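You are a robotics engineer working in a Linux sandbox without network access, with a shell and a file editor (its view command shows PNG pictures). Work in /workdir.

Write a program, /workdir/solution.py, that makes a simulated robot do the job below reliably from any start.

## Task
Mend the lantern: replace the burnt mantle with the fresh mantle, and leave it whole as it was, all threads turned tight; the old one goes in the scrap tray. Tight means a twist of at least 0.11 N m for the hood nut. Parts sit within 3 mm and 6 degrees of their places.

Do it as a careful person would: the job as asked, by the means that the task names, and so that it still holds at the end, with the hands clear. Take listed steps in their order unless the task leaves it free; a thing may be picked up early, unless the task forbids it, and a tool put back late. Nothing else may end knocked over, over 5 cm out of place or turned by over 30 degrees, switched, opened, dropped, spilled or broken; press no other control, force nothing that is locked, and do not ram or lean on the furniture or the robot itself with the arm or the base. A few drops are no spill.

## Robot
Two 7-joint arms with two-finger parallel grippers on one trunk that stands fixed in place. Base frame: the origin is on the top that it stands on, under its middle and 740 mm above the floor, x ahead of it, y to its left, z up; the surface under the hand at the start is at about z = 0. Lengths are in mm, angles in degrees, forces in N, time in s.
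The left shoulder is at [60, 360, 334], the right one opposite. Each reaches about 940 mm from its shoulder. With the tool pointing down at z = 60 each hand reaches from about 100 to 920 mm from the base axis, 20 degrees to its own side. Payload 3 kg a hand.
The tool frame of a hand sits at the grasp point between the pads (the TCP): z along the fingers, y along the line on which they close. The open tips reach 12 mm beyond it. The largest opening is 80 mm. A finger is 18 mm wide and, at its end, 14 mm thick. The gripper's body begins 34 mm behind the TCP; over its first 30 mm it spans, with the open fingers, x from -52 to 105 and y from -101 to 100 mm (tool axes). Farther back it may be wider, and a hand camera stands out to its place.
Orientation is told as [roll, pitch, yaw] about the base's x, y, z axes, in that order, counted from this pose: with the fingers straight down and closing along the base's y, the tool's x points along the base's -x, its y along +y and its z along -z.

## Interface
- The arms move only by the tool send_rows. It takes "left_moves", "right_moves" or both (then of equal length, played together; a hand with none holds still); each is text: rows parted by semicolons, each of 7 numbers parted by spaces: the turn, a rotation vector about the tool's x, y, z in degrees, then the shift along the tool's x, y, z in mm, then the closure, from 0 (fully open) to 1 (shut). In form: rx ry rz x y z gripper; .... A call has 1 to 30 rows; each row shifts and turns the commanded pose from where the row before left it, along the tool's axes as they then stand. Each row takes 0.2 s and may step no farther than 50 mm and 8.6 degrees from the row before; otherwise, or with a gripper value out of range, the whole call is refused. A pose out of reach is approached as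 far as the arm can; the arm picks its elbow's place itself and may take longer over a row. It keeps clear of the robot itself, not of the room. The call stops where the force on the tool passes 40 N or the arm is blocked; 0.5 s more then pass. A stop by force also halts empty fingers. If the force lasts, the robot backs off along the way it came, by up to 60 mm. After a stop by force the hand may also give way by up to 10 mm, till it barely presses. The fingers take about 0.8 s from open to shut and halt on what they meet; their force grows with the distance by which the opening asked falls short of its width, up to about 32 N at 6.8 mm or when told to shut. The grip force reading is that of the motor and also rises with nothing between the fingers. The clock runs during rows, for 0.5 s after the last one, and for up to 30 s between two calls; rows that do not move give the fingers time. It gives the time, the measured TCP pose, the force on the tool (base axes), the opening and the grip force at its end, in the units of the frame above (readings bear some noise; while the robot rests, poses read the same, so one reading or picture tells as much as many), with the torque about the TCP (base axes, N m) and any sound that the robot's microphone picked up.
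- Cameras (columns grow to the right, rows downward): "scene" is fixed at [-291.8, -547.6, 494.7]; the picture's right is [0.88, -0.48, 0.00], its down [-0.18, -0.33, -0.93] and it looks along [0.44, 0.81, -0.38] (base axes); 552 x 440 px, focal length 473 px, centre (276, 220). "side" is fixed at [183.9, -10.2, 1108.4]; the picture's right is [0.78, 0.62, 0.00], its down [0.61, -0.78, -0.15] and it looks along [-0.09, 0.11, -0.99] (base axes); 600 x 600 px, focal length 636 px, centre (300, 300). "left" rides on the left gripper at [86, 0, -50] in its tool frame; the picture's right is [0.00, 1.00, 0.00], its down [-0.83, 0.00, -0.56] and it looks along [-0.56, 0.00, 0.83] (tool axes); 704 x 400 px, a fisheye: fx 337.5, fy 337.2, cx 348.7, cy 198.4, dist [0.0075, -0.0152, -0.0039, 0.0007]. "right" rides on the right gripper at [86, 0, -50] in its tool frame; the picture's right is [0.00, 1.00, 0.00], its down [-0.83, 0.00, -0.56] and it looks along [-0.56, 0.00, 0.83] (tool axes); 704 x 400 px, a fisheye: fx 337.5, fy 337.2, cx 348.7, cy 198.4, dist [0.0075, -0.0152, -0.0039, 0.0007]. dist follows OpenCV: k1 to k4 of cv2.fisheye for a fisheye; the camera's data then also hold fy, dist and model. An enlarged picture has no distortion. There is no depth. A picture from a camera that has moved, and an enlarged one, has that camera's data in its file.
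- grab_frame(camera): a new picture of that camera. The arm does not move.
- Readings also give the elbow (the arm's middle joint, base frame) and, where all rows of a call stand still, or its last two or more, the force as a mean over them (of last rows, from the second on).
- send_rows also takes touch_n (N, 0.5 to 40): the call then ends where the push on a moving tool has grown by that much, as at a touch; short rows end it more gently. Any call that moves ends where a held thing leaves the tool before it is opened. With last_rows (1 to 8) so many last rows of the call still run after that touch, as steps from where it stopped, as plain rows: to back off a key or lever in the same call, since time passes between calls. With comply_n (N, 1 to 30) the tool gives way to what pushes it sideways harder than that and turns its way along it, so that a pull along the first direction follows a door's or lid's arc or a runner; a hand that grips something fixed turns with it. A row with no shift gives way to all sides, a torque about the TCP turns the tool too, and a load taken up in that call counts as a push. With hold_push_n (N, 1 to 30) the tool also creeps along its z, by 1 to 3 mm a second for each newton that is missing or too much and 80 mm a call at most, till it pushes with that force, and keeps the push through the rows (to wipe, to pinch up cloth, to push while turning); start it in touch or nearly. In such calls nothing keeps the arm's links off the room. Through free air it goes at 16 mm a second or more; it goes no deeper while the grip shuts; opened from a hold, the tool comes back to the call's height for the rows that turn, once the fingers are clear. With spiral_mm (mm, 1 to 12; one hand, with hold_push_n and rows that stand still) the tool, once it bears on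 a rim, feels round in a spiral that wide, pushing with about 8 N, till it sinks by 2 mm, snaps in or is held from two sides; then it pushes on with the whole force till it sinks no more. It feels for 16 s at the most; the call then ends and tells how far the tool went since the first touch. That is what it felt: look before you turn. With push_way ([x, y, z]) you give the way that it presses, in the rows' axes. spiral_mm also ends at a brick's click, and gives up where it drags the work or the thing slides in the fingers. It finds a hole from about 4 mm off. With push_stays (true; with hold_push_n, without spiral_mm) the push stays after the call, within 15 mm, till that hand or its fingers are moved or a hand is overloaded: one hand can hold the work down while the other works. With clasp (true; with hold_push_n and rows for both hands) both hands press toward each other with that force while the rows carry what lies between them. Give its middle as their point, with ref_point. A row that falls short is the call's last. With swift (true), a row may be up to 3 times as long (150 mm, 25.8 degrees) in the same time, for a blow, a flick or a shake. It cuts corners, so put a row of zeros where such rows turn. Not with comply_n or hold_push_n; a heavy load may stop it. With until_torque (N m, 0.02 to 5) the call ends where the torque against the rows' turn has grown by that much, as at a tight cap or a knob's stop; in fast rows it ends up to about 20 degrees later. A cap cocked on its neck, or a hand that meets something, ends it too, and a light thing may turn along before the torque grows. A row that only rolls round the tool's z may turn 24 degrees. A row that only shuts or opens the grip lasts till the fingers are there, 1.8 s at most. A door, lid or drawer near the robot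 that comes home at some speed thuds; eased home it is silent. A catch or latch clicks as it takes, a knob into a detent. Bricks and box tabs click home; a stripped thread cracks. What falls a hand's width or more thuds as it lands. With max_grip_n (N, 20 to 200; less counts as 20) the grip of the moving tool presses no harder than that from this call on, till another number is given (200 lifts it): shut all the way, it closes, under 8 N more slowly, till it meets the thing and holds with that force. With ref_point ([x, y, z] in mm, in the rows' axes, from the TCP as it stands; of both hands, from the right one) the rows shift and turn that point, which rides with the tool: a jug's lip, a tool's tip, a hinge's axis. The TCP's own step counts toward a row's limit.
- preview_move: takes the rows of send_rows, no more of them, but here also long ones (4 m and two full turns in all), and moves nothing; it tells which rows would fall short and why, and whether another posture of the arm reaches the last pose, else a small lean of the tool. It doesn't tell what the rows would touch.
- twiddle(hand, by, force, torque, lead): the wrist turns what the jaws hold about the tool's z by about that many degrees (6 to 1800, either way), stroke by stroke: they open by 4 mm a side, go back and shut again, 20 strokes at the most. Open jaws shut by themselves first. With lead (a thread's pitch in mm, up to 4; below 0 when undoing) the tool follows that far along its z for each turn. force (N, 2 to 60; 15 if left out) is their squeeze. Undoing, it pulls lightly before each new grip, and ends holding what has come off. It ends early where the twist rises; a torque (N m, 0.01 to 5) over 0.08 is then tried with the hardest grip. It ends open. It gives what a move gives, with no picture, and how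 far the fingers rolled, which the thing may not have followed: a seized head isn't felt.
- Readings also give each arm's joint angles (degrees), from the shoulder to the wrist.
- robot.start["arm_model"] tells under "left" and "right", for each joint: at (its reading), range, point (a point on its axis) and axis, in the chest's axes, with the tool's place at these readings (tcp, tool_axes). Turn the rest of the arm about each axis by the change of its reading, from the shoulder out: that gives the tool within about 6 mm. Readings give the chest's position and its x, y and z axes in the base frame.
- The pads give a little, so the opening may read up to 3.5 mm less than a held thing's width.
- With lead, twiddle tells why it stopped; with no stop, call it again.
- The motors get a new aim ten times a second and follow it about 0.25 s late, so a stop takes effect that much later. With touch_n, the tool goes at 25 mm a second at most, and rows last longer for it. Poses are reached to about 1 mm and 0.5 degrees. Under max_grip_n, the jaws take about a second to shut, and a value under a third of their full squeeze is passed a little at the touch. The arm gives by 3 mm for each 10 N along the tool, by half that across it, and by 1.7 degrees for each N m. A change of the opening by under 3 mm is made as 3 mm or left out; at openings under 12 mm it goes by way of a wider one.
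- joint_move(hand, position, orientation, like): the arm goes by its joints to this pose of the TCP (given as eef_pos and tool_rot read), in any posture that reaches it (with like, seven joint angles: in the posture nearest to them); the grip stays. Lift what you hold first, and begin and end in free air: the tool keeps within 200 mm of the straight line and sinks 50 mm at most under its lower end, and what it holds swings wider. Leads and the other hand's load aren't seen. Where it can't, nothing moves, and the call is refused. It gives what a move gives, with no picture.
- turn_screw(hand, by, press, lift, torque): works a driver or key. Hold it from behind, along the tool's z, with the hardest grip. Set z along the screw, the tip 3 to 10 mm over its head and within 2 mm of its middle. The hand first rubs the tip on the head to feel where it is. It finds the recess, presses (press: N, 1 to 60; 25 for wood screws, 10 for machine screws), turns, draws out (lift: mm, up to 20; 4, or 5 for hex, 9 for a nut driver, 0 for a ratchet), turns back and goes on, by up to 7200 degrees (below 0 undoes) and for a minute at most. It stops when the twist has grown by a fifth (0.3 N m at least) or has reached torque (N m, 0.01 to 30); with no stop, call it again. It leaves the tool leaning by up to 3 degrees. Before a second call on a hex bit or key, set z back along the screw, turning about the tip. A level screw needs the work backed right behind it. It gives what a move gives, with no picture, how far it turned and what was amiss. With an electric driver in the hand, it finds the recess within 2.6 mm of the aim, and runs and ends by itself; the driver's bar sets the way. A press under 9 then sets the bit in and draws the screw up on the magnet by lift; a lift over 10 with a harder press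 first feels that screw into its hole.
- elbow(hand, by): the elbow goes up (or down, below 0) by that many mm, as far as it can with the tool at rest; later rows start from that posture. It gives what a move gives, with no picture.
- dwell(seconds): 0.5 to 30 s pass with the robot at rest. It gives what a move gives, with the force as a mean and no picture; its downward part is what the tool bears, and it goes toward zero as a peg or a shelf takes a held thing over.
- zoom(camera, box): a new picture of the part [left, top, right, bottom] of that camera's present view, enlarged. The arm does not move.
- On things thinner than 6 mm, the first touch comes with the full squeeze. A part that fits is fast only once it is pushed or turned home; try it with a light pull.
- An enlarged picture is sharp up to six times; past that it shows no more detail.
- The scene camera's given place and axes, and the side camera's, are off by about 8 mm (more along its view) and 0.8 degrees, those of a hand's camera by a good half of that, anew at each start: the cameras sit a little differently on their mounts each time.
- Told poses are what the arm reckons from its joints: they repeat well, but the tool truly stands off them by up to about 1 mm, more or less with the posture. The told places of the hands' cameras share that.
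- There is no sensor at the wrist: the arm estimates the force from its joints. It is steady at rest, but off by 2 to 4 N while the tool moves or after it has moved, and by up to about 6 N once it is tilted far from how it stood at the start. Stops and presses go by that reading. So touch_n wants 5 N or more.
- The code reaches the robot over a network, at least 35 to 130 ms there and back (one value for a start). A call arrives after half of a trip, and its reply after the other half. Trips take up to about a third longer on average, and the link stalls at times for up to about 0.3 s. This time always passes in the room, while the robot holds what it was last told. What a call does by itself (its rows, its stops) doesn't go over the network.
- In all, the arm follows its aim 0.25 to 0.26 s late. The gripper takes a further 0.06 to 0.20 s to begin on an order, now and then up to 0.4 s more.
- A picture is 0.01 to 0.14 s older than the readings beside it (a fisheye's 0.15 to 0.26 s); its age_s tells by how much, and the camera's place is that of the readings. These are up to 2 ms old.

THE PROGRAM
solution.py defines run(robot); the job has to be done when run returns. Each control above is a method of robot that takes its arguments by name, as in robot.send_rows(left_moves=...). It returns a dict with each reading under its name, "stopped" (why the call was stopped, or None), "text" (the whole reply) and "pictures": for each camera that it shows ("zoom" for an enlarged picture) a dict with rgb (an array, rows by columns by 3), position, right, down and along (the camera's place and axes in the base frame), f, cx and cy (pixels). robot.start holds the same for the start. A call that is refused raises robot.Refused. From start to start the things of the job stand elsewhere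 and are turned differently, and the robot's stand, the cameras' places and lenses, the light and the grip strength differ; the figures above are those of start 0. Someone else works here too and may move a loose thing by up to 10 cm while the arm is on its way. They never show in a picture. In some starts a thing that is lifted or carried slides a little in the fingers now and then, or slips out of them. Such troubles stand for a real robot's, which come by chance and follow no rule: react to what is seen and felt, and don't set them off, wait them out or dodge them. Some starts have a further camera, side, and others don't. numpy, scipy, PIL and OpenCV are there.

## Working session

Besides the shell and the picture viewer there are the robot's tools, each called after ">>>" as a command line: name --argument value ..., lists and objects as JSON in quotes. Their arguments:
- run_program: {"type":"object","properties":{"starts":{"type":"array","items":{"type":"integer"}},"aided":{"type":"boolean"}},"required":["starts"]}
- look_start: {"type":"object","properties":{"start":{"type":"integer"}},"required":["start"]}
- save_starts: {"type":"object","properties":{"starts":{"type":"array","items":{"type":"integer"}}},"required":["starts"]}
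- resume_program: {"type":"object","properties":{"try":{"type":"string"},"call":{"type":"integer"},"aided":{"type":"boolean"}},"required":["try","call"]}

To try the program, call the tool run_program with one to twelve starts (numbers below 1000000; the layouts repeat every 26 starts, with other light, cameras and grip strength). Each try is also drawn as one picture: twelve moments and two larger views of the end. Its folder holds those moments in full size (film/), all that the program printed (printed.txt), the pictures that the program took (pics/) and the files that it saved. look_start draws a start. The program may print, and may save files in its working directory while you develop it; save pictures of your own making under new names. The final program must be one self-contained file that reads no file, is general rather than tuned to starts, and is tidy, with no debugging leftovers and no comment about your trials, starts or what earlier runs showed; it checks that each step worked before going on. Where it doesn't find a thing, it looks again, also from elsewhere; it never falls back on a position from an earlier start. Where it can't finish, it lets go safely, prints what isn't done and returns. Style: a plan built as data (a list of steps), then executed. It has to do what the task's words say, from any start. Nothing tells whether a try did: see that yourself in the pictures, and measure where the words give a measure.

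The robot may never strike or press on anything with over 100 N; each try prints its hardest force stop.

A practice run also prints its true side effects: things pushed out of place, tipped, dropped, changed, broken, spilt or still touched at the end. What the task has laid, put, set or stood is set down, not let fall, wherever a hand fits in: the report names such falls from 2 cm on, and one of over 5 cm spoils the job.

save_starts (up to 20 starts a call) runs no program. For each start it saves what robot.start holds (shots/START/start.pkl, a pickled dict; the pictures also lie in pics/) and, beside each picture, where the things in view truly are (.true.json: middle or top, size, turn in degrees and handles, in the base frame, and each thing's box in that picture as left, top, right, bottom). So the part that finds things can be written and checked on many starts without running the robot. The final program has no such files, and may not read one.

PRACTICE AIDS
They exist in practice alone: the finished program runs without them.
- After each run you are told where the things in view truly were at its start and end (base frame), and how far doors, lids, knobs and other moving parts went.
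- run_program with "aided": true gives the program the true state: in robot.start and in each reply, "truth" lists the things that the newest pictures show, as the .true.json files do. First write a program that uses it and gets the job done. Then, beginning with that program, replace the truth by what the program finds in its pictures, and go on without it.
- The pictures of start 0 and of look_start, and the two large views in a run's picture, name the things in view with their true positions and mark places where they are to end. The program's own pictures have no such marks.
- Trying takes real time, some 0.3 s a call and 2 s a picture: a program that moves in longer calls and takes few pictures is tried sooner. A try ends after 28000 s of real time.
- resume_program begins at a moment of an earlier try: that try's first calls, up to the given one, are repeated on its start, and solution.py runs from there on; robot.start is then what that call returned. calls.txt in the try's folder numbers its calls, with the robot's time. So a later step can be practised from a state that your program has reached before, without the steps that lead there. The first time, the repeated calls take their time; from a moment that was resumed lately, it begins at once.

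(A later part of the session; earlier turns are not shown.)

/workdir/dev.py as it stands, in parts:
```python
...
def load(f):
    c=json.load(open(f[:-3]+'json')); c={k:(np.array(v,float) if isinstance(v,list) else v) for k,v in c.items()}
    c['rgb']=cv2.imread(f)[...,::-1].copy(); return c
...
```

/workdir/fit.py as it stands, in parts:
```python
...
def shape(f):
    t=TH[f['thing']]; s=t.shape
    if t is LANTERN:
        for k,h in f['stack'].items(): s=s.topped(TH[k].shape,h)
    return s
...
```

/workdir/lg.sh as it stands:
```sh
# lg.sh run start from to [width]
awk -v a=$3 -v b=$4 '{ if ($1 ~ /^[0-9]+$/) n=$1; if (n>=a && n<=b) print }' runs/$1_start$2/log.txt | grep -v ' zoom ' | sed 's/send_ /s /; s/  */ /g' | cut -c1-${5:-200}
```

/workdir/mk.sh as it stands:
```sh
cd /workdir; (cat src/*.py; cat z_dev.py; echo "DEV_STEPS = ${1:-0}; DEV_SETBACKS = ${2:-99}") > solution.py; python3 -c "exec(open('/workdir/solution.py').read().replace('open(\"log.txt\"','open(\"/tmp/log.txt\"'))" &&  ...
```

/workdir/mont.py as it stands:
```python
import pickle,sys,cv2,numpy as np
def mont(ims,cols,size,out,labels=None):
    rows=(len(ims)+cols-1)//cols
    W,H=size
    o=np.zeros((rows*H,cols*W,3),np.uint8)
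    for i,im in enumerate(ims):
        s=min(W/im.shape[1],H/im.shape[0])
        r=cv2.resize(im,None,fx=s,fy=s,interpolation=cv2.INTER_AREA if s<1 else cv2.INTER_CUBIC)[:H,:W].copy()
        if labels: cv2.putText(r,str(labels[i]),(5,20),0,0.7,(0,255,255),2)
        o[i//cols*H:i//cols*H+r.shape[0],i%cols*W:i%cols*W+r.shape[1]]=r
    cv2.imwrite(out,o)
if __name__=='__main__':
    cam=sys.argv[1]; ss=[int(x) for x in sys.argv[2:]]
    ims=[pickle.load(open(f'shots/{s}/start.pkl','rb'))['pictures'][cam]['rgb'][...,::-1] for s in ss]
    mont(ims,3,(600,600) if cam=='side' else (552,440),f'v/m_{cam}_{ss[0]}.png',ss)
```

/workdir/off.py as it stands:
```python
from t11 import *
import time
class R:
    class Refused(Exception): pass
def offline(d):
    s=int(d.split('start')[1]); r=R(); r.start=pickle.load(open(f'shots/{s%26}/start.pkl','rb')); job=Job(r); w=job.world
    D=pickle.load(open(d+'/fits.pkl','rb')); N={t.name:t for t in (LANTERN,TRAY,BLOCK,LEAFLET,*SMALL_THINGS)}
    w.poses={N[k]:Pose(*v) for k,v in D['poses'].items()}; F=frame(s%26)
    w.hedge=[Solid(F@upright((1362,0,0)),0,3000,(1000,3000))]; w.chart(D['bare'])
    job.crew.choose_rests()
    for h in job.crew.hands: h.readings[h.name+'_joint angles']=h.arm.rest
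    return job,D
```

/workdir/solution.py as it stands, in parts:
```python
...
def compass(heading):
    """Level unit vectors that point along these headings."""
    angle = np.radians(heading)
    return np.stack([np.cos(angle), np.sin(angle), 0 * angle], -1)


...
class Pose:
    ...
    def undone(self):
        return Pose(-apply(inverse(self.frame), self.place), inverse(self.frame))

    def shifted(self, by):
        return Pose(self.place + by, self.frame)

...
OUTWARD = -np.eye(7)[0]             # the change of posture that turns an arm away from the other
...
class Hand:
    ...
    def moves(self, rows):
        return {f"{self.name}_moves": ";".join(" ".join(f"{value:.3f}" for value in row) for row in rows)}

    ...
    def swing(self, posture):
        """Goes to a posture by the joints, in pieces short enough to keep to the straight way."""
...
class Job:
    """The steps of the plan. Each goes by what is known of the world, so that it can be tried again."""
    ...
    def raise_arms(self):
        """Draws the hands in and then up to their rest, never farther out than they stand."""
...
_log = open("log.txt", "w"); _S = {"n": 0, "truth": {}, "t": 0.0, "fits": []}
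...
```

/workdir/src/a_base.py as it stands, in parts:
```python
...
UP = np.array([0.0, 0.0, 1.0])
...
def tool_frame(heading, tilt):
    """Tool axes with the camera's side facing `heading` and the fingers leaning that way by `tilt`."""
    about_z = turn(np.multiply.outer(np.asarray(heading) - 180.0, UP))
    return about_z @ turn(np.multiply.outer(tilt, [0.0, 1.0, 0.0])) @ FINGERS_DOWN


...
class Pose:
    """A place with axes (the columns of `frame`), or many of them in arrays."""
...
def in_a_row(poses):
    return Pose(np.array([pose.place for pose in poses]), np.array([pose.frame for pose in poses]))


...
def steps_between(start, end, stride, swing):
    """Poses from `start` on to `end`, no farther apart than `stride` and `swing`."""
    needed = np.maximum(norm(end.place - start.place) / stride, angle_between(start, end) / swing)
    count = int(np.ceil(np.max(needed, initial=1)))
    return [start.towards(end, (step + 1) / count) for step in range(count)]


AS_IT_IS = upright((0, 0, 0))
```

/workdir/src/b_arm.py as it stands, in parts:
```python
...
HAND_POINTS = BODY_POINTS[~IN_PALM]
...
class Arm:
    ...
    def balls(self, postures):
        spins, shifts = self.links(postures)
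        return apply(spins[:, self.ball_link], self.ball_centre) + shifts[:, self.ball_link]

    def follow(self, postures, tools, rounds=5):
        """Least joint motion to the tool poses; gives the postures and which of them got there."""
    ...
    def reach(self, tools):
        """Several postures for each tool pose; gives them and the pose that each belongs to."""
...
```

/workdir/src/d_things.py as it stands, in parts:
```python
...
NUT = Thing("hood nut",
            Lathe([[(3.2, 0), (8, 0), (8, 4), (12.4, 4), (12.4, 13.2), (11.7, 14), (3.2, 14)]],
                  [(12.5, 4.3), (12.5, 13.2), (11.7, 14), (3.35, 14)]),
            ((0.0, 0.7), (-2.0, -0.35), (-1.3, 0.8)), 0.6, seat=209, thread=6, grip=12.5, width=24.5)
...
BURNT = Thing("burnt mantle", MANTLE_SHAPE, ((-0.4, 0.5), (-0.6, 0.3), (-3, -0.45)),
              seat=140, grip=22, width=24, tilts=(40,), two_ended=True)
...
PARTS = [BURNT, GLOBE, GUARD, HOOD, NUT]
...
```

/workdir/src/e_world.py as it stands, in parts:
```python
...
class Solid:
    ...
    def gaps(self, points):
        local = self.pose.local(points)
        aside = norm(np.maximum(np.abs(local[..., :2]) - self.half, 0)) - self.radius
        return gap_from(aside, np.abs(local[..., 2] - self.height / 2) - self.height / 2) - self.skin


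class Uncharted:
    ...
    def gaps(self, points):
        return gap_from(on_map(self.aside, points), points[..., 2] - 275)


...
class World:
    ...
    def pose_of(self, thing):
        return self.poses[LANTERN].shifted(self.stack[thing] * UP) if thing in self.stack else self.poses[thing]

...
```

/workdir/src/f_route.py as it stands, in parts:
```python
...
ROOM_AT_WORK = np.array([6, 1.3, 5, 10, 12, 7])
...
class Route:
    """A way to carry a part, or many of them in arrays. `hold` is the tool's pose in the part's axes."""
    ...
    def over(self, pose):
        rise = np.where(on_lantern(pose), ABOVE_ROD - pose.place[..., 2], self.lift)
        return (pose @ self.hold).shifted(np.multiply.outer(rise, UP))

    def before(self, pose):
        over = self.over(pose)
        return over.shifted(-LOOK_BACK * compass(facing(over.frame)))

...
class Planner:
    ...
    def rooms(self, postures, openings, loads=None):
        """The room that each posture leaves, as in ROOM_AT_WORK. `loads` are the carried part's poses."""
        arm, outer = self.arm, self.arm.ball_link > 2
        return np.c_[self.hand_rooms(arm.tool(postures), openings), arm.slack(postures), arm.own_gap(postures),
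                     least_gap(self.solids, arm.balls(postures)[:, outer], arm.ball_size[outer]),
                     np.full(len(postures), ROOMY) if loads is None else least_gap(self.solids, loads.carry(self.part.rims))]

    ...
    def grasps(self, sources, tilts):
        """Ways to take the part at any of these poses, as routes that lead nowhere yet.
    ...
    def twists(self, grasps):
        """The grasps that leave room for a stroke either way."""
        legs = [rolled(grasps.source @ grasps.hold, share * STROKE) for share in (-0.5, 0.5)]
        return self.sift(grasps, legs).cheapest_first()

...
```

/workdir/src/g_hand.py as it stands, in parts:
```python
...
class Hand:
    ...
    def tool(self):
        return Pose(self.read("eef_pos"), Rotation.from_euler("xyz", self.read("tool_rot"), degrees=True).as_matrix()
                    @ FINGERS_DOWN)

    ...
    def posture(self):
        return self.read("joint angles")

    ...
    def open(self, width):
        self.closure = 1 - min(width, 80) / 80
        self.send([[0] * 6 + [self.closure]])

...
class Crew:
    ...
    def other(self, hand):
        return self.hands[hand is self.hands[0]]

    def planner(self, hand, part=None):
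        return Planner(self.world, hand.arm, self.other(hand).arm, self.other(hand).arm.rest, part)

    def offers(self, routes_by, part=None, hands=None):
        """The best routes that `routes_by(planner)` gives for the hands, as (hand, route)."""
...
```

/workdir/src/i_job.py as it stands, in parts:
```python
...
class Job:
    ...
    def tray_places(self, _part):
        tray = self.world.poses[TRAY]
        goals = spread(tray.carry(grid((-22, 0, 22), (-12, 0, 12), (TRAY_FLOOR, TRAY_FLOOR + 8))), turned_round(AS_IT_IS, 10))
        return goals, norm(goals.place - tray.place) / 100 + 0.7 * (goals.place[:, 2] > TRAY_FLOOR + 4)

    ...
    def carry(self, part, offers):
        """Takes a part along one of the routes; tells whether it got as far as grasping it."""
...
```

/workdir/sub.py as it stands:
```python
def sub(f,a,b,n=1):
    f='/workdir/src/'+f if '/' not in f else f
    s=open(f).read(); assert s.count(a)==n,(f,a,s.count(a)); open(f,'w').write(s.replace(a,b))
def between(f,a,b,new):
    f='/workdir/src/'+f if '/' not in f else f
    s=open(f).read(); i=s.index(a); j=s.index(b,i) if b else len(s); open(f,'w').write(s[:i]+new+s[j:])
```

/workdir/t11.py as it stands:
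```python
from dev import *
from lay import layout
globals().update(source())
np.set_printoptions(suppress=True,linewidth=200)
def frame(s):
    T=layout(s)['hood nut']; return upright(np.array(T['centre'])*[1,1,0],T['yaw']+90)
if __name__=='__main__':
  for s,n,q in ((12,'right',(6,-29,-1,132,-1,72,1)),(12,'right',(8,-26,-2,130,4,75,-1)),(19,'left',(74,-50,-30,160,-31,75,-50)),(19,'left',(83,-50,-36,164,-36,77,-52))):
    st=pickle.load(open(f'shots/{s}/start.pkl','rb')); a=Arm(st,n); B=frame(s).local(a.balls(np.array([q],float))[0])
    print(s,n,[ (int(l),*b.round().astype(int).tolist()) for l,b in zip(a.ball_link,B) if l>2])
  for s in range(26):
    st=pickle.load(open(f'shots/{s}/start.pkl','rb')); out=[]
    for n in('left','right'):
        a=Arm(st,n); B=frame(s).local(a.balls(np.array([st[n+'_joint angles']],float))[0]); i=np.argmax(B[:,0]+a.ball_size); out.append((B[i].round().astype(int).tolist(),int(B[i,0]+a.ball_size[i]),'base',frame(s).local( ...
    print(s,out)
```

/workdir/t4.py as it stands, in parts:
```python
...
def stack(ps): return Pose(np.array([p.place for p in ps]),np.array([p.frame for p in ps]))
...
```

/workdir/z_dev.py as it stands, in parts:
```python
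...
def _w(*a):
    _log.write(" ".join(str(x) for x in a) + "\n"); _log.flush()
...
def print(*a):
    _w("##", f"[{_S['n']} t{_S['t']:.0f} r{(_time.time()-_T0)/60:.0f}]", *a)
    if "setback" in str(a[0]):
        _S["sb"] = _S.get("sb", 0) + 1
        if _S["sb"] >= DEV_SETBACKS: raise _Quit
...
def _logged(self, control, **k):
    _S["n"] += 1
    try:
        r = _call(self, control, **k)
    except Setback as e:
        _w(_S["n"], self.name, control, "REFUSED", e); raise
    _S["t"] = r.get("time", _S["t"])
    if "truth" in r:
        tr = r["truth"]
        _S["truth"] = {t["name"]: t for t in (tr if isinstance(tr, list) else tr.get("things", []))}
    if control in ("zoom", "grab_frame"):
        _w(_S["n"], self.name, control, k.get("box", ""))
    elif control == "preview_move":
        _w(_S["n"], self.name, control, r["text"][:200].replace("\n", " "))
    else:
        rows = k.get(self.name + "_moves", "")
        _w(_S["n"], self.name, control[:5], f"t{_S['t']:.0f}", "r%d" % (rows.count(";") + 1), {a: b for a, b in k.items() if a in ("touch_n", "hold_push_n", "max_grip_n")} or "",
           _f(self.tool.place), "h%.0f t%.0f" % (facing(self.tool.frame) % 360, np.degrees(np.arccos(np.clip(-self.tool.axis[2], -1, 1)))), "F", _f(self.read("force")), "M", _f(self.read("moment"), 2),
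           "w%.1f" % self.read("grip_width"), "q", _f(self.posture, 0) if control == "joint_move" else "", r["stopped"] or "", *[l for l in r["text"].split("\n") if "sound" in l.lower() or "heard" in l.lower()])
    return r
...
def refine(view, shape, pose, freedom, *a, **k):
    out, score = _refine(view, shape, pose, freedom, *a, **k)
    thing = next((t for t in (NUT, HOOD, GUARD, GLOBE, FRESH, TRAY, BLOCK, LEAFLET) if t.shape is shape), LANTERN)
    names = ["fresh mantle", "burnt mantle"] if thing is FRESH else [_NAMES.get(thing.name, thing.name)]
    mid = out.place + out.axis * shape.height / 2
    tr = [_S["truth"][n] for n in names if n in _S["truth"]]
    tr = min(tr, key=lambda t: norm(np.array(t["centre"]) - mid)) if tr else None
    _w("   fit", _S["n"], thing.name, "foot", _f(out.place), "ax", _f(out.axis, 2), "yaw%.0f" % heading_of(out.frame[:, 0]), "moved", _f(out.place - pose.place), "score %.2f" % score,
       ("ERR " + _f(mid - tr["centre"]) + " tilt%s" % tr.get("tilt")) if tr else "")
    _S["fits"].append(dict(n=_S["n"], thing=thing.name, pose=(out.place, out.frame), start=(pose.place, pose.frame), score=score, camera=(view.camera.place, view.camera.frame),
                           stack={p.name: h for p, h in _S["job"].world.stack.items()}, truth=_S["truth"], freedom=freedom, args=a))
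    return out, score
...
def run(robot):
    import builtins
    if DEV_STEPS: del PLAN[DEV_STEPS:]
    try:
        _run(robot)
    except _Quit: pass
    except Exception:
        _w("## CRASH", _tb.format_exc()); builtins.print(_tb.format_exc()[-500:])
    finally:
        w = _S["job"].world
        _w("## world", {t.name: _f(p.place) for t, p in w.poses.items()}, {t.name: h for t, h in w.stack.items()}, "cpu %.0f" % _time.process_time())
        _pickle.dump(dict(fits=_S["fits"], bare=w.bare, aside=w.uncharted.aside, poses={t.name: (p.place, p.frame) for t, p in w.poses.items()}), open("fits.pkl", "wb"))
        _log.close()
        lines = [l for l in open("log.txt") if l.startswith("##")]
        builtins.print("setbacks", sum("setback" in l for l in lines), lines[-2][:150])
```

```bash
cd /workdir && ./lg.sh 028 11 1 5 260; echo; ./lg.sh 028 9 20 30 150| grep -v "fit .* \(leaflet\|scrap\|mantle\)"; grep "## hedge" runs/028_start{4,8,9}/log.txt; echo; ./lg.sh 028 8 25 47 150 | grep -E "fit|route|##"; echo; ./lg.sh 028 10 83 97 260 | grep -E "preview|route|##";  ./lg.sh 028 3 318 333 260 | grep -E "preview|route|##"
python3 -c "
from mont import *
ims=[pickle.load(open(f'shots/{s}/start.pkl','rb'))['pictures'][c]['rgb'][...,::-1]*np.float32(1.4) for s in (11,17) for c in ('scene','right','side') if c in pickle.load(open(f'shots/{s}/start.pkl','rb'))['pictures']]
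mont([np.clip(i,0,255).astype('u1') for i in ims],3,(600,480),'v/a.png')"
```

```text
1 left s t1 r1 (459.6,371.5,455.3) h180 t0 F (0.8,-0.1,-0.5) M (0.04,0.09,0.04) w80.1 q 
2 right s t2 r8 (636.3,-107.4,459.3) h181 t1 F (2.3,0.4,0.3) M (0.08,0.30,-0.06) w80.1 q stopped in row 2 (right hand): the force on the tool passed its limit at 52 N (the readings are from after the stop); the commanded pose is now the measured one
## [2 t2 r0] setback: the right arm stopped: stopped in row 2 (right hand): the force on the tool passed its limit at 52 N (the readings are from after the stop); the commanded pose is now the measured one
3 left s t2 r1 (459.7,371.4,455.4) h180 t0 F (1.0,-0.5,-1.2) M (0.06,0.05,0.08) w80.1 q 
4 right s t3 r8 (630.7,-108.1,459.9) h184 t1 F (-0.1,0.5,1.0) M (-0.03,-0.16,-0.23) w80.1 q stopped in row 2 (right hand): the force on the tool passed its limit at 60 N (the readings are from after the stop); the commanded pose is now the measured one
## [4 t3 r0] setback: the right arm stopped: stopped in row 2 (right hand): the force on the tool passed its limit at 60 N (the readings are from after the stop); the commanded pose is now the measured one
## world {} {'burnt mantle': 140, 'globe': 129, 'guard': 129, 'hood': 187, 'hood nut': 209} cpu 0

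21 right joint t50 r1 (184.9,-155.7,804.1) h174 t6 F (0.3,-0.3,-0.5) M (0.18,-0.15,-0.13) w80.2 q (51,-12,5,48,2,150,63) 
22 right grab_frame 
23 right joint t56 r1 (185.1,-155.1,804.0) h304 t6 F (1.3,-0.6,-2.0) M (0.06,-0.10,0.03) w80.2 q (61,-12,-2,48,-1,150,-65) 
24 right grab_frame 
27 right joint t61 r1 (185.0,-155.4,804.2) h239 t6 F (2.2,0.3,-1.2) M (0.16,0.18,-0.01) w80.2 q (55,-12,2,48,1,150,-1) 
28 right grab_frame 
## hedge [('373', '180')]
## [28 t61 r3] calibrate the left camera
## [28 t61 r3] setback: the lantern was not seen often enough
## [28 t61 r3] setback: the lantern was not seen often enough
## world {'lantern': '(163.3,-205.9,-0.3)', 'scrap tray': '(140.2,-5.2,-1.0)', 'mantle block': '(171.0,-406.3,0.1)'} {'burnt mantle': 140, 'globe': 12
runs/028_start4/log.txt:## hedge [('362', '-45')]
runs/028_start8/log.txt:## hedge [('365', '180')]
runs/028_start9/log.txt:## hedge [('373', '180')]

 fit 25 mantle block foot (180.5,-319.7,-0.2) ax (0.00,0.00,1.00) yaw25 moved (0.3,-0.1,-0.2) score 0.43 
 fit 27 leaflet foot (85.2,-692.9,-0.0) ax (0.00,0.00,1.00) yaw2 moved (0.2,2.1,-0.0) score 0.19 
 fit 27 leaflet foot (35.8,-703.7,-0.0) ax (0.00,0.00,1.00) yaw50 moved (0.8,1.3,-0.0) score 0.31 
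 fit 27 leaflet foot (0.8,-732.0,-0.2) ax (0.00,0.00,1.00) yaw113 moved (-4.2,3.0,-0.2) score 0.28 
 fit 27 leaflet foot (88.0,-625.9,-0.3) ax (0.00,0.00,1.00) yaw1 moved (3.0,-0.9,-0.3) score 0.19 
 fit 27 leaflet foot (16.2,-665.2,-0.2) ax (0.00,0.00,1.00) yaw46 moved (1.2,-0.2,-0.2) score 0.22 
 fit 27 leaflet foot (43.6,-615.6,-0.3) ax (0.00,0.00,1.00) yaw31 moved (-1.4,-0.6,-0.3) score 0.23 
 fit 27 leaflet foot (123.5,-484.6,-0.0) ax (0.00,0.00,1.00) yaw-9 moved (-1.5,0.4,-0.0) score 0.05 
 fit 27 leaflet foot (136.6,-438.6,-0.0) ax (0.00,0.00,1.00) yaw-91 moved (1.6,-3.6,-0.0) score 0.15 
 fit 27 leaflet foot (128.9,-405.0,-0.4) ax (0.00,0.00,1.00) yaw-155 moved (3.9,10.0,-0.4) score 0.17 
 fit 27 leaflet foot (76.3,-272.3,-0.3) ax (0.00,0.00,1.00) yaw1 moved (1.3,2.7,-0.3) score 0.09 
 fit 27 leaflet foot (98.3,-296.7,-0.5) ax (0.00,0.00,1.00) yaw-132 moved (3.3,-1.7,-0.5) score 0.13 
 fit 27 leaflet foot (84.9,-284.7,-0.1) ax (0.00,0.00,1.00) yaw-127 moved (-0.1,0.3,-0.1) score 0.12 
 fit 27 leaflet foot (112.1,337.6,0.1) ax (0.00,0.00,1.00) yaw-6 moved (-12.9,12.6,0.1) score 0.16 
 fit 27 leaflet foot (133.4,337.7,-0.2) ax (0.00,0.00,1.00) yaw5 moved (-1.6,2.7,-0.2) score 0.11 
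 fit 27 leaflet foot (113.7,306.5,0.3) ax (0.00,0.00,1.00) yaw130 moved (-1.3,1.5,0.3) score 0.12 
 fit 27 leaflet foot (126.3,356.2,-0.4) ax (0.00,0.00,1.00) yaw0 moved (-8.7,-8.8,-0.4) score 0.17 
 fit 27 leaflet foot (123.4,472.6,-0.4) ax (0.00,0.00,1.00) yaw-17 moved (-1.6,-2.4,-0.4) score 0.23 
 fit 27 leaflet foot (123.4,472.5,-0.5) ax (0.00,0.00,1.00) yaw-17 moved (-1.6,-2.5,-0.5) score 0.23 
 fit 27 leaflet foot (128.8,528.8,0.6) ax (0.00,0.00,1.00) yaw-3 moved (3.8,3.8,0.6) score 0.12 
 fit 27 leaflet foot (145.0,556.2,0.1) ax (0.00,0.00,1.00) yaw154 moved (0.0,1.2,0.1) score 0.23 
 fit 27 leaflet foot (140.0,550.8,0.6) ax (0.00,0.00,1.00) yaw152 moved (5.0,5.8,0.6) score 0.21 
 fit 27 leaflet foot (174.0,-586.6,0.1) ax (0.00,0.00,1.00) yaw0 moved (-1.0,-1.6,0.1) score 0.18 
 fit 27 leaflet foot (181.7,-615.0,-1.0) ax (0.00,0.00,1.00) yaw4 moved (-3.3,10.0,-1.0) score 0.15 
 fit 27 leaflet foot (175.0,-660.1,0.6) ax (0.00,0.00,1.00) yaw-137 moved (0.0,-5.1,0.6) score 0.13 
 fit 27 leaflet foot (172.9,-488.5,-0.2) ax (0.00,0.00,1.00) yaw-0 moved (-2.1,6.5,-0.2) score 0.14 
 fit 27 leaflet foot (175.3,-490.3,-0.4) ax (0.00,0.00,1.00) yaw19 moved (0.3,4.7,-0.4) score 0.09 
 fit 27 leaflet foot (190.5,-506.9,-0.2) ax (0.00,0.00,1.00) yaw55 moved (5.5,-1.9,-0.2) score 0.12 
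 fit 28 mantle block foot (179.7,-321.0,-0.4) ax (0.00,0.00,1.00) yaw24 moved (-0.8,0.2,0.1) score 0.45 
 fit 28 mantle block foot (157.3,-341.8,-0.1) ax (0.00,0.00,1.00) yaw7 moved (-2.7,3.2,-0.1) score 0.15 
 fit 28 mantle block foot (155.5,-332.1,-0.3) ax (0.00,0.00,1.00) yaw14 moved (0.5,12.9,-0.3) score 0.33 
 fit 28 mantle block foot (155.5,-332.1,-0.3) ax (0.00,0.00,1.00) yaw104 moved (0.5,12.9,-0.3) score 0.33 
 fit 28 mantle block foot (155.3,-330.6,0.1) ax (0.00,0.00,1.00) yaw13 moved (0.3,-5.6,0.1) score 0.34 
 fit 28 mantle block foot (155.3,-330.9,0.1) ax (0.00,0.00,1.00) yaw104 moved (0.3,-0.9,0.1) score 0.34 
 fit 28 mantle block foot (155.3,-330.9,0.1) ax (0.00,0.00,1.00) yaw14 moved (0.3,-0.9,0.1) score 0.34 
 fit 28 mantle block foot (146.6,-95.7,-0.0) ax (0.00,0.00,1.00) yaw3 moved (1.6,-0.7,-0.0) score 0.06 
 fit 28 mantle block foot (145.1,-88.0,0.0) ax (0.00,0.00,1.00) yaw104 moved (0.1,2.0,0.0) score 0.08 
 fit 28 mantle block foot (145.1,-88.0,0.0) ax (0.00,0.00,1.00) yaw14 moved (0.1,2.0,0.0) score 0.08 
 fit 28 mantle block foot (187.4,-339.8,-0.1) ax (0.00,0.00,1.00) yaw1 moved (2.4,5.2,-0.1) score 0.14 
 fit 28 mantle block foot (185.6,-344.3,-0.1) ax (0.00,0.00,1.00) yaw15 moved (0.6,0.7,-0.1) score 0.16 
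 fit 28 mantle block foot (185.6,-344.3,-0.1) ax (0.00,0.00,1.00) yaw105 moved (0.6,0.7,-0.1) score 0.16 
 fit 28 mantle block foot (188.3,-339.6,-0.0) ax (0.00,0.00,1.00) yaw2 moved (-1.7,0.4,-0.0) score 0.15 
 fit 28 mantle block foot (178.9,-323.8,-0.2) ax (0.00,0.00,1.00) yaw21 moved (-1.1,1.2,-0.2) score 0.46 
 fit 28 mantle block foot (178.9,-323.8,-0.2) ax (0.00,0.00,1.00) yaw111 moved (-1.1,1.2,-0.2) score 0.46 
 fit 28 mantle block foot (249.5,577.0,0.1) ax (0.00,0.00,1.00) yaw-11 moved (-0.5,2.0,0.1) score 0.21 
 fit 28 mantle block foot (249.1,576.3,0.1) ax (0.00,0.00,1.00) yaw167 moved (-0.9,1.3,0.1) score 0.21 
 fit 28 mantle block foot (249.1,576.3,0.1) ax (0.00,0.00,1.00) yaw77 moved (-0.9,1.3,0.1) score 0.21 
 fit 29 mantle block foot (179.6,-320.8,-0.1) ax (0.00,0.00,1.00) yaw24 moved (-1.3,1.0,0.0) score 0.45 
 fit 30 mantle block foot (179.6,-320.9,-0.2) ax (0.00,0.00,1.00) yaw114 moved (-1.3,1.0,0.0) score 0.45 
 fit 31 mantle block foot (158.5,-330.2,-0.0) ax (0.00,0.00,1.00) yaw19 moved (1.3,-1.2,-0.1) score 0.20 
 fit 33 leaflet foot (-235.2,-390.1,0.0) ax (0.00,0.00,1.00) yaw1 moved (-0.2,-5.1,0.0) score 0.09 
 fit 33 leaflet foot (-243.4,-417.9,-0.0) ax (0.00,0.00,1.00) yaw19 moved (1.6,-2.9,-0.0) score 0.29 
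 fit 33 leaflet foot (-228.0,-412.0,-0.1) ax (0.00,0.00,1.00) yaw24 moved (-3.0,3.0,-0.1) score 0.25 
 fit 33 leaflet foot (-237.4,-334.6,0.1) ax (0.00,0.00,1.00) yaw2 moved (-2.4,0.4,0.1) score 0.07 
 fit 33 leaflet foot (-229.0,-338.5,0.4) ax (0.00,0.00,1.00) yaw94 moved (-4.0,-3.5,0.4) score 0.18 
 fit 33 leaflet foot (-234.4,-321.9,-0.3) ax (0.00,0.00,1.00) yaw-103 moved (0.6,3.1,-0.3) score 0.17 
 fit 33 leaflet foot (-188.9,542.3,-0.4) ax (0.00,0.00,1.00) yaw12 moved (-3.9,-2.7,-0.4) score 0.12 
 fit 33 leaflet foot (-173.7,541.4,-0.8) ax (0.00,0.00,1.00) yaw-117 moved (1.3,-3.6,-0.8) score 0.21 
 fit 33 leaflet foot (-172.8,540.1,-0.1) ax (0.00,0.00,1.00) yaw-117 moved (2.2,5.1,-0.1) score 0.21 
 fit 33 leaflet foot (-124.8,-386.8,0.3) ax (0.00,0.00,1.00) yaw4 moved (0.2,-1.8,0.3) score 0.04 
 fit 33 leaflet foot (-126.1,-349.1,0.2) ax (0.00,0.00,1.00) yaw-161 moved (-1.1,-4.1,0.2) score 0.18 
 fit 33 leaflet foot (-153.4,-355.7,-0.3) ax (0.00,0.00,1.00) yaw50 moved (1.6,-0.7,-0.3) score 0.16 
 fit 33 leaflet foot (-125.2,-327.6,-0.1) ax (0.00,0.00,1.00) yaw12 moved (-0.2,-2.6,-0.1) score 0.05 
 fit 33 leaflet foot (-151.5,-290.9,0.0) ax (0.00,0.00,1.00) yaw-134 moved (3.5,4.1,0.0) score 0.14 
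 fit 33 leaflet foot (-104.4,-300.7,1.0) ax (0.00,0.00,1.00) yaw110 moved (0.6,4.3,1.0) score 0.14 
 fit 33 leaflet foot (-12.1,258.0,-0.5) ax (0.00,0.00,1.00) yaw-9 moved (2.9,-7.0,-0.5) score 0.11 
 fit 33 leaflet foot (6.6,263.8,-0.8) ax (0.00,0.00,1.00) yaw159 moved (11.6,-1.2,-0.8) score 0.23 
 fit 33 leaflet foot (-6.4,272.9,0.1) ax (0.00,0.00,1.00) yaw160 moved (8.6,7.9,0.1) score 0.18 
 fit 33 leaflet foot (-106.2,503.5,0.2) ax (0.00,0.00,1.00) yaw-0 moved (-1.2,-1.5,0.2) score 0.10 
 fit 33 leaflet foot (-112.2,491.8,0.1) ax (0.00,0.00,1.00) yaw-87 moved (2.8,-3.2,0.1) score 0.18 
 fit 33 leaflet foot (-79.4,501.3,-0.1) ax (0.00,0.00,1.00) yaw-57 moved (5.6,-3.7,-0.1) score 0.19 
 fit 33 leaflet foot (-105.6,512.1,-0.3) ax (0.00,0.00,1.00) yaw-0 moved (-0.6,-2.9,-0.3) score 0.10 
 fit 33 leaflet foot (-106.0,524.3,0.4) ax (0.00,0.00,1.00) yaw-70 moved (-1.0,-0.7,0.4) score 0.19 
 fit 33 leaflet foot (-92.7,517.3,0.2) ax (0.00,0.00,1.00) yaw-64 moved (2.3,2.3,0.2) score 0.18 
 fit 33 leaflet foot (83.8,-282.3,-0.1) ax (0.00,0.00,1.00) yaw-4 moved (-1.2,2.7,-0.1) score 0.04 
 fit 33 leaflet foot (65.5,-258.5,-0.1) ax (0.00,0.00,1.00) yaw-99 moved (0.5,6.5,-0.1) score 0.14 
 fit 33 leaflet foot (70.0,-269.3,-0.3) ax (0.00,0.00,1.00) yaw-102 moved (-5.0,5.7,-0.3) score 0.14 
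 fit 33 leaflet foot (35.8,271.3,0.2) ax (0.00,0.00,1.00) yaw-0 moved (0.8,6.3,0.2) score 0.12 
 fit 33 leaflet foot (22.7,255.1,-0.7) ax (0.00,0.00,1.00) yaw160 moved (-2.3,0.1,-0.7) score 0.22 
 fit 33 leaflet foot (144.2,340.5,0.2) ax (0.00,0.00,1.00) yaw20 moved (-0.8,5.5,0.2) score 0.17 
 fit 33 leaflet foot (93.0,498.2,0.1) ax (0.00,0.00,1.00) yaw4 moved (-2.0,3.2,0.1) score 0.12 
 fit 33 leaflet foot (141.2,344.8,-0.1) ax (0.00,0.00,1.00) yaw19 moved (-3.8,-0.2,-0.1) score 0.17 
 fit 33 leaflet foot (106.8,507.8,0.2) ax (0.00,0.00,1.00) yaw-85 moved (11.8,2.8,0.2) score 0.20 
 fit 33 leaflet foot (88.8,521.4,0.5) ax (0.00,0.00,1.00) yaw11 moved (-6.2,6.4,0.5) score 0.13 
 fit 33 leaflet foot (83.8,542.1,-0.1) ax (0.00,0.00,1.00) yaw169 moved (-1.2,-2.9,-0.1) score 0.16 
 fit 33 leaflet foot (94.9,531.1,0.7) ax (0.00,0.00,1.00) yaw-76 moved (-0.1,-3.9,0.7) score 0.16 
 fit 33 mantle block foot (151.0,-322.2,0.0) ax (0.00,0.00,1.00) yaw18 moved (1.0,-7.2,0.0) score 0.22 
 fit 33 mantle block foot (147.1,-218.2,-0.1) ax (0.00,0.00,1.00) yaw129 moved (2.1,1.8,-0.1) score 0.18 
 fit 33 mantle block foot (147.1,-218.2,-0.1) ax (0.00,0.00,1.00) yaw39 moved (2.1,1.8,-0.1) score 0.18 
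 fit 33 mantle block foot (50.1,-135.2,-0.1) ax (0.00,0.00,1.00) yaw-8 moved (5.1,4.8,-0.1) score 0.18 
 fit 33 mantle block foot (46.1,-135.4,0.1) ax (0.00,0.00,1.00) yaw159 moved (1.1,4.6,0.1) score 0.17 
 fit 33 mantle block foot (46.1,-135.4,0.1) ax (0.00,0.00,1.00) yaw69 moved (1.1,4.6,0.1) score 0.17 
 fit 35 leaflet foot (-7.9,264.8,0.1) ax (0.00,0.00,1.00) yaw-4 moved (-2.9,-0.2,0.1) score 0.10 
 fit 35 leaflet foot (-0.6,260.7,-0.4) ax (0.00,0.00,1.00) yaw-114 moved (4.4,-4.3,-0.4) score 0.15 
 fit 35 leaflet foot (-6.3,264.0,0.2) ax (0.00,0.00,1.00) yaw-172 moved (-1.3,-1.0,0.2) score 0.12 
 fit 35 leaflet foot (-83.2,510.3,0.4) ax (0.00,0.00,1.00) yaw-12 moved (1.8,5.3,0.4) score 0.18 
 fit 35 leaflet foot (-87.9,505.8,-0.2) ax (0.00,0.00,1.00) yaw-79 moved (-2.9,0.8,-0.2) score 0.25 
 fit 35 leaflet foot (-87.9,505.8,-0.2) ax (0.00,0.00,1.00) yaw-79 moved (-2.9,0.8,-0.2) score 0.25 
 fit 35 leaflet foot (-115.6,530.2,0.3) ax (0.00,0.00,1.00) yaw1 moved (-0.6,5.2,0.3) score 0.15 
 fit 35 leaflet foot (-79.2,511.3,-0.0) ax (0.00,0.00,1.00) yaw-72 moved (-4.2,-3.7,-0.0) score 0.23 
 fit 35 leaflet foot (-88.2,506.4,-0.5) ax (0.00,0.00,1.00) yaw-79 moved (-3.2,-8.6,-0.5) score 0.25 
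 fit 35 leaflet foot (8.7,264.3,-0.7) ax (0.00,0.00,1.00) yaw-8 moved (3.7,-0.7,-0.7) score 0.10 
 fit 35 leaflet foot (44.0,266.3,0.7) ax (0.00,0.00,1.00) yaw155 moved (-1.0,1.3,0.7) score 0.25 
 fit 35 leaflet foot (42.3,266.8,0.5) ax (0.00,0.00,1.00) yaw-52 moved (-2.7,1.8,0.5) score 0.25 
 fit 35 leaflet foot (124.0,486.8,0.8) ax (0.00,0.00,1.00) yaw-9 moved (9.0,1.8,0.8) score 0.18 
 fit 35 leaflet foot (136.3,344.6,-0.1) ax (0.00,0.00,1.00) yaw11 moved (1.3,-0.4,-0.1) score 0.17 
 fit 35 leaflet foot (131.0,362.5,0.4) ax (0.00,0.00,1.00) yaw-70 moved (-4.0,-2.5,0.4) score 0.21 
 fit 35 leaflet foot (113.9,523.3,0.7) ax (0.00,0.00,1.00) yaw3 moved (-1.1,8.3,0.7) score 0.13 
 fit 35 leaflet foot (114.8,533.6,0.1) ax (0.00,0.00,1.00) yaw164 moved (-0.2,-1.4,0.1) score 0.20 
 fit 35 leaflet foot (113.0,534.9,-0.0) ax (0.00,0.00,1.00) yaw-86 moved (-2.0,-0.1,-0.0) score 0.18 
 fit 35 leaflet foot (187.5,-285.3,-0.2) ax (0.00,0.00,1.00) yaw-0 moved (-7.5,-0.3,-0.2) score 0.26 
 fit 35 leaflet foot (209.5,-286.2,0.0) ax (0.00,0.00,1.00) yaw-105 moved (4.5,-1.2,0.0) score 0.10 
 fit 35 leaflet foot (207.5,-283.1,-0.1) ax (0.00,0.00,1.00) yaw113 moved (2.5,1.9,-0.1) score 0.11 
 fit 36 mantle block foot (176.2,-322.5,-0.9) ax (0.00,0.00,1.00) yaw24 moved (-0.3,0.7,-0.4) score 0.58 
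## hedge [('365', '180')]
## [36 t67 r3] calibrate the left camera
 route left of 6 cost 0.52 src (115,-147,279) goal (115,-147,279) open 80 h66 t0 lift 0.0
 fit 41 lantern foot (105.1,-156.6,-9.8) ax (0.00,0.00,1.00) yaw1 moved (-0.3,-5.9,-9.0) score 0.41 
 route left of 5 cost 0.28 src (162,-177,266) goal (162,-177,266) open 80 h186 t35 lift 0.0
 fit 47 lantern foot (112.3,-151.2,-13.5) ax (0.00,0.00,1.00) yaw1 moved (-1.1,1.4,-12.7) score 0.41 
## [47 t92 r4] setback: the lantern was not seen often enough

 route right of 12 cost 0.09 src (330,220,440) goal (330,220,440) open 80 h165 t22 lift 0.0
 route right of 12 cost 0.09 src (330,-220,440) goal (330,-220,440) open 80 h180 t22 lift 0.0
## [97 t157 r5] clear the way for the fresh mantle
## [97 t157 r5] unscrew the nut
## [97 t157 r5] setback: neither arm finds a clear way
## [97 t157 r5] setback: neither arm finds a clear way
## world {'lantern': '(189.1,-151.8,0.0)', 'leaflet': '(454.3,98.5,-7.1)', 'scrap tray': '(280.8,-406.6,-1.4)', 'mantle block': '(178.7,47.4,-0.1)', 'fresh mantle': '(137.9,136.9,-0.1)'} {'burnt mantle': 140, 'globe': 129, 'guard': 129, 'hood': 187, 'hood nut'
323 left preview_move left hand would fall short: row 4, 5 (row 4: the arm would meet the robot's body; short by 27.0 mm and 0.0 degrees; no clear posture reaches the last pose from here; it does with the tool turned by [-
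325 left preview_move left hand would fall short: row 4, 5 (row 4: the arm would meet the robot's body; short by 26.0 mm and 0.0 degrees; no clear posture reaches the last pose from here; it does with the tool turned by [-
327 left preview_move left hand would fall short: row 4, 5 (row 4: the arm would meet the robot's body; short by 27.0 mm and 0.0 degrees; no clear posture reaches the last pose from here; it does with the tool turned by [-
329 left preview_move left hand would fall short: row 4, 5 (row 4: the arm would meet the robot's body; short by 27.0 mm and 0.0 degrees; no clear posture reaches the last pose from here; it does with the tool turned by [-
331 left preview_move left hand would fall short: row 4, 5 (row 4: the arm would meet the robot's body; short by 26.0 mm and 0.0 degrees; no clear posture reaches the last pose from here; it does with the tool turned by [-
333 left preview_move left hand would fall short: row 4, 5 (row 4: the arm would meet the robot's body; short by 27.0 mm and 0.0 degrees; no clear posture reaches the last pose from here; it does with the tool turned by [-
## [333 t499 r15] setback: neither arm finds a clear way
```

View /workdir/v/a.png

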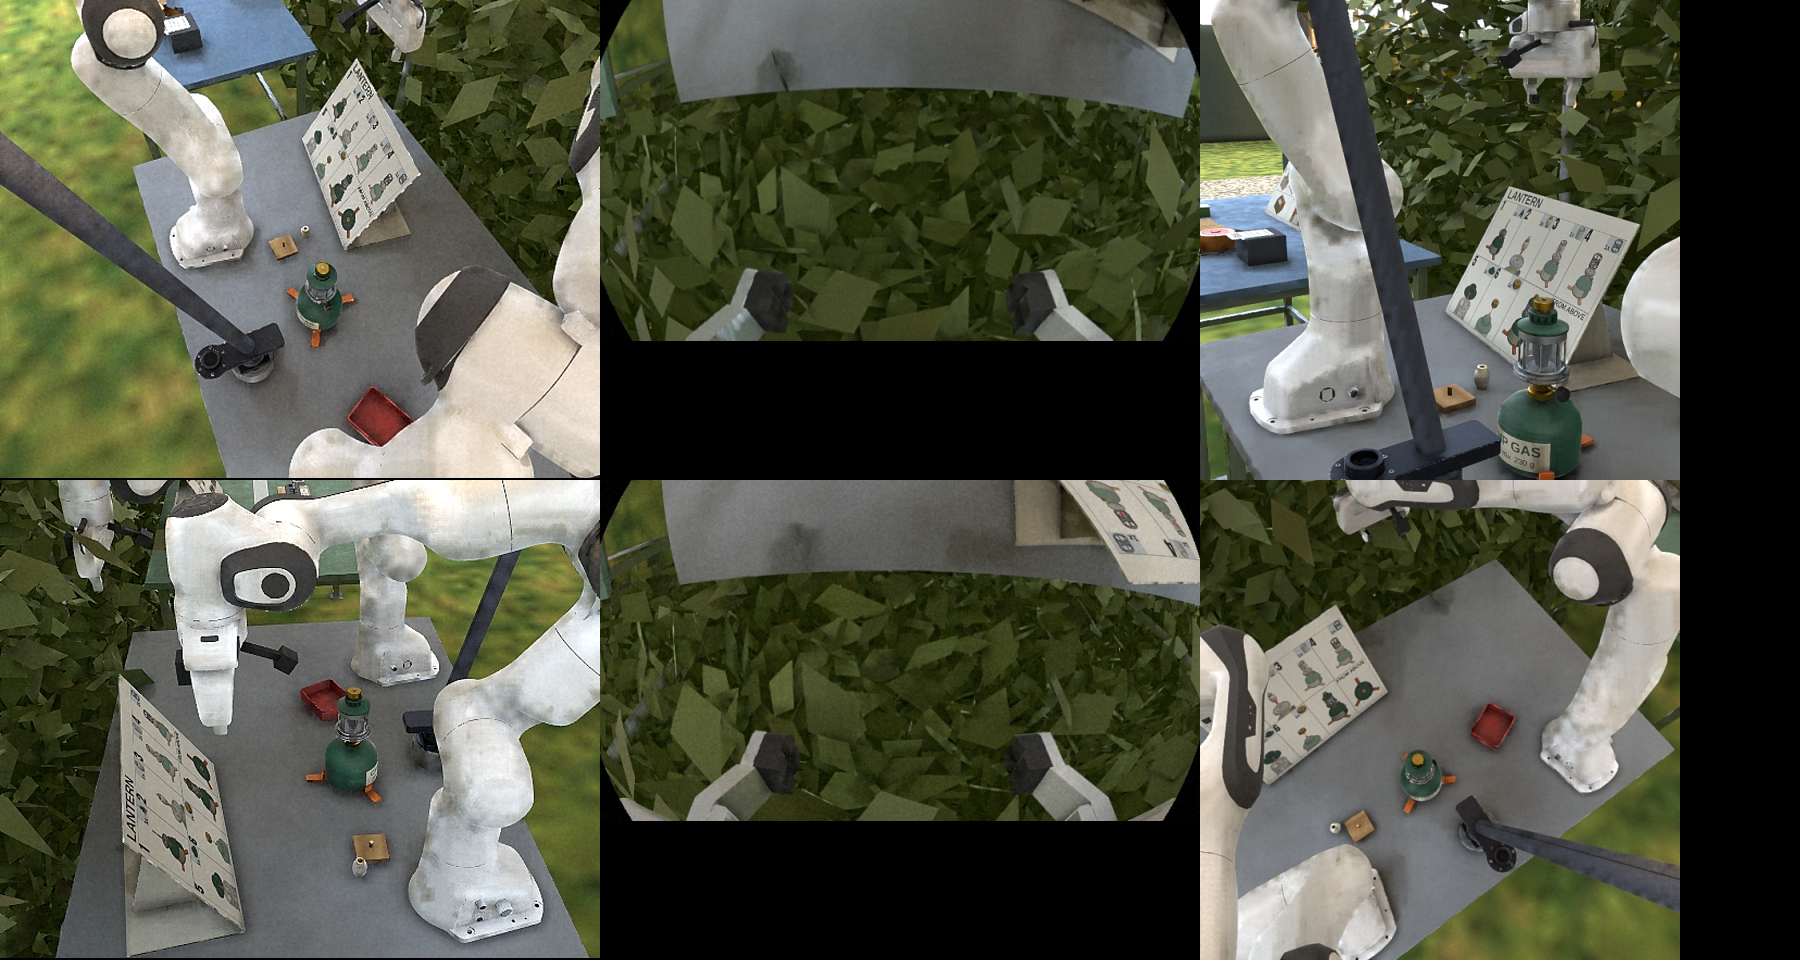

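```bash
cd /workdir && cat > e.py <<'EOF'
from sub import *
sub('/workdir/z_dev.py','''    if control in ("zoom", "grab_frame"):''','''    if control == "preview_move" and "every row" not in r["text"]:
        _S.setdefault("short", []).append(dict(hand=self.name, q=self.posture, other=_S["job"].crew.other(self).posture, rows=k[self.name + "_moves"], text=r["text"]))
    if control in ("zoom", "grab_frame"):''')
sub('/workdir/z_dev.py','''dict(fits=_S["fits"],''','''dict(fits=_S["fits"], short=_S.get("short", []), stack={t.name: h for t, h in w.stack.items()},''')
sub('/workdir/z_dev.py','''    _w("   fit",''','''    if len(k.get("blurs", "xxx")) > 2: _w("   fit",''')
sub('/workdir/off.py','''; F=frame(s%26)
''','''; F=frame(s%26)
    w.stack={N[k]:v for k,v in D['stack'].items()} if 'stack' in D else {p:p.seat for p in PARTS if p not in w.poses}
''')
EOF
python3 e.py; cat > why.py <<'EOF'
from off import *
_p=Route.passing
def passing(self,rooms):
    out=_p(self,rooms)
    if VERB[0]: print('     %d->%d'%(len(self.cost),len(out.cost)),'ok by column',(rooms>ROOM_AT_WORK[:rooms.shape[1]]).sum(0).tolist(),end=';')
    return out
VERB=[1]; Route.passing=passing
def near(P,q):
    a=P.arm; B=a.balls(q[None])[0]; H=a.tool(q[None])[0].carry(HAND_POINTS); out=[]
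    for i,s in enumerate(P.solids):
        g=s.gaps(B)-a.ball_size; j=g.argmin() if 0 else np.flatnonzero(a.ball_link>1)[g[a.ball_link>1].argmin()]; at=getattr(s,'pose',AS_IT_IS).place.round().astype(int).tolist()
        out+=[(round(g[j]),'ball%d/l%d'%(j,a.ball_link[j]),i,at),(round(s.gaps(H).min()),'hand',i,at)]
    own=range(3,8) if a.name=='left' else range(8,13)
    return sorted(o for o in out if not(o[2] in own and o[1].endswith('l2')))[:3]
EOF
cat > t20.py <<'EOF'
from why import *
job,D=offline('runs/028_start10'); nut=in_a_row([job.world.pose_of(NUT)])
for h in job.crew.hands:
    P=job.crew.planner(h,NUT); print(h.name); g=P.grasps(nut,NUT.tilts); t=P.twists(g); print()
    q,i=h.arm.reach(Pose(nut.place+16*UP,tool_frame([150.],[0.])))
    for x in q[::2]: print(x.round(),P.rooms(x[None],np.array([40.])).round()[0],near(P,x)[:2])
job,D=offline('runs/028_start3'); VERB[0]=0
for h,r in job.offers(BURNT,*job.tray_places(BURNT))[:2]:
    P=job.crew.planner(h,BURNT); q=r.posture[None]; print(h.name)
    for leg in (r.over(r.source),r.before(r.goal),r.over(r.goal),r.goal@r.hold):
        for t in steps_between(h.arm.tool(q),in_a_row([leg]),30,10): q,_=h.arm.follow(q,t)
        print(leg.place.round(),q.round(),near(P,q[0]))
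EOF
python3 t20.py; ./lg.sh 028 3 322 323 400 | cut -c1-420
```

```text
left
     72->32 ok by column [32, 72];     270->270 ok by column [270, 270, 270, 270, 270, 270];     120->120 ok by column [120, 120, 120, 120, 120, 120];     120->0 ok by column [0, 119, 116, 119, 119, 119];
[116.   6. -40. 130.   6.  46.  42.] [ -0.   5.  44. 147.  52.  60.] [(0, 'hand', 36, [86, -295, 334]), (48, 'hand', 18, [189, -152, 0])]
[ 89.   5. -13. 130.   1.  46.  45.] [ -0.   5.  44. 147.  52.  60.] [(0, 'hand', 36, [86, -295, 334]), (48, 'hand', 18, [189, -152, 0])]
[ 69.   5.   7. 130.  -1.  46.  46.] [ -0.   5.  44. 147.  52.  60.] [(0, 'hand', 36, [86, -295, 334]), (48, 'hand', 18, [189, -152, 0])]
[ 50.   5.  26. 130.  -3.  46.  48.] [ -0.   5.  44. 147.  52.  60.] [(0, 'hand', 36, [86, -295, 334]), (48, 'hand', 18, [189, -152, 0])]
[ 22.   8.  54. 130.  -9.  46.  52.] [ -0.   5.  44. 147.  52.  60.] [(0, 'hand', 36, [86, -295, 334]), (48, 'hand', 18, [189, -152, 0])]
right
     72->72 ok by column [72, 72];     0->0 ok by column [0, 0, 0, 0, 0, 0];     0->0 ok by column [0, 0, 0, 0, 0, 0];     0->0 ok by column [0, 0, 0, 0, 0, 0];
left
[195.  54. 265.] [[  2. -15.  53. 138.  24.  91.  11.]] [(70, 'hand', 18, [193, 55, 0]), (130, 'ball18/l5', 18, [193, 55, 0]), (131, 'hand', 17, [193, 55, 0])]
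[ 154. -185.   99.] [[ 26.  41.  47. 117.  11.  49.  60.]] [(63, 'hand', 11, [35, -360, 0]), (63, 'hand', 36, [85, -295, 334]), (64, 'ball17/l4', 36, [85, -295, 334])]
[  89. -185.   99.] [[ 29.  40.  49. 122.  13.  42.  63.]] [(19, 'hand', 11, [35, -360, 0]), (24, 'hand', 12, [60, -360, 0]), (35, 'hand', 38, [63, -331, 264])]
[  89. -185.   29.] [[ 34.  49.  44. 119.  10.  37.  62.]] [(14, 'hand', 10, [18, -360, 0]), (14, 'hand', 22, [116, -192, 0]), (18, 'hand', 21, [86, -132, 0])]
left
[195.  53. 265.] [[  0. -14.  57. 136.  19.  92.   6.]] [(70, 'hand', 18, [193, 55, 0]), (123, 'ball13/l4', 2, [0, 0, 100]), (130, 'ball18/l5', 18, [193, 55, 0])]
[ 154. -185.   99.] [[ 25.  42.  48. 117.   9.  48.  61.]] [(63, 'hand', 11, [35, -360, 0]), (63, 'hand', 36, [85, -295, 334]), (65, 'ball17/l4', 36, [85, -295, 334])]
[  89. -185.   99.] [[ 28.  41.  50. 122.  12.  42.  64.]] [(19, 'hand', 11, [35, -360, 0]), (24, 'hand', 12, [60, -360, 0]), (35, 'hand', 38, [63, -331, 264])]
[  89. -185.   29.] [[ 33.  50.  44. 119.   8.  37.  63.]] [(14, 'hand', 10, [18, -360, 0]), (14, 'hand', 22, [116, -192, 0]), (18, 'hand', 21, [86, -132, 0])]
322 left joint t492 r1 (221.7,20.9,214.8) h130 t40 F (-0.1,0.9,-0.3) M (0.12,-0.04,-0.05) w80.0 q (0,10,62,130,1,84,14) 
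323 left preview_move left hand would fall short: row 4, 5 (row 4: the arm would meet the robot's body; short by 27.0 mm and 0.0 degrees; no clear posture reaches the last pose from here; it does with the tool turned by [-
```

```bash
cd /workdir && cat > ex1.py <<'EOF'
def run(robot):
    import re
    job=Job(robot); _S["job"]=job; job.raise_arms(); L,R=job.crew.hands; rng=np.random.default_rng(int(R.posture[0]*100)%7)
    L.swing(L.arm.tall+180*OUTWARD); R.swing(np.array([50,5,0,110,0,65,0.])); out=[]
    for k in range(330):
        kind=k%3; c=np.array([[60,360,0],[0,0,0],[60,-360,0.]][kind])
        th=[rng.uniform(-100,-10),rng.uniform(-70,20),rng.uniform(0,80)][kind]; z=rng.choice([20,20,20,90,160,230]); tilt=rng.choice([0,15,40,40,66]); hd=rng.uniform(0,360) if tilt<20 else th+180+rng.uniform(-110,110)
        A=Pose(c+330*compass(th)+z*UP,tool_frame(hd,tilt)); B=A.shifted(-300*compass(th))
        rows=R.rows([A],400,90); n=len(rows); rows+=[[0,0,0,*(A.undone()@B).place,0]]
        try: t=robot.preview_move(**R.moves(rows))["text"]
        except robot.Refused as e: t=str(e)
        out.append((kind,(A.place,A.frame),B.place,n+1,t))
    _pickle.dump((out,L.posture,R.posture),open('guard.pkl','wb'))
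    _log.close()
EOF
./mk.sh 0; cat ex1.py >> solution.py
```

```text
ok
```

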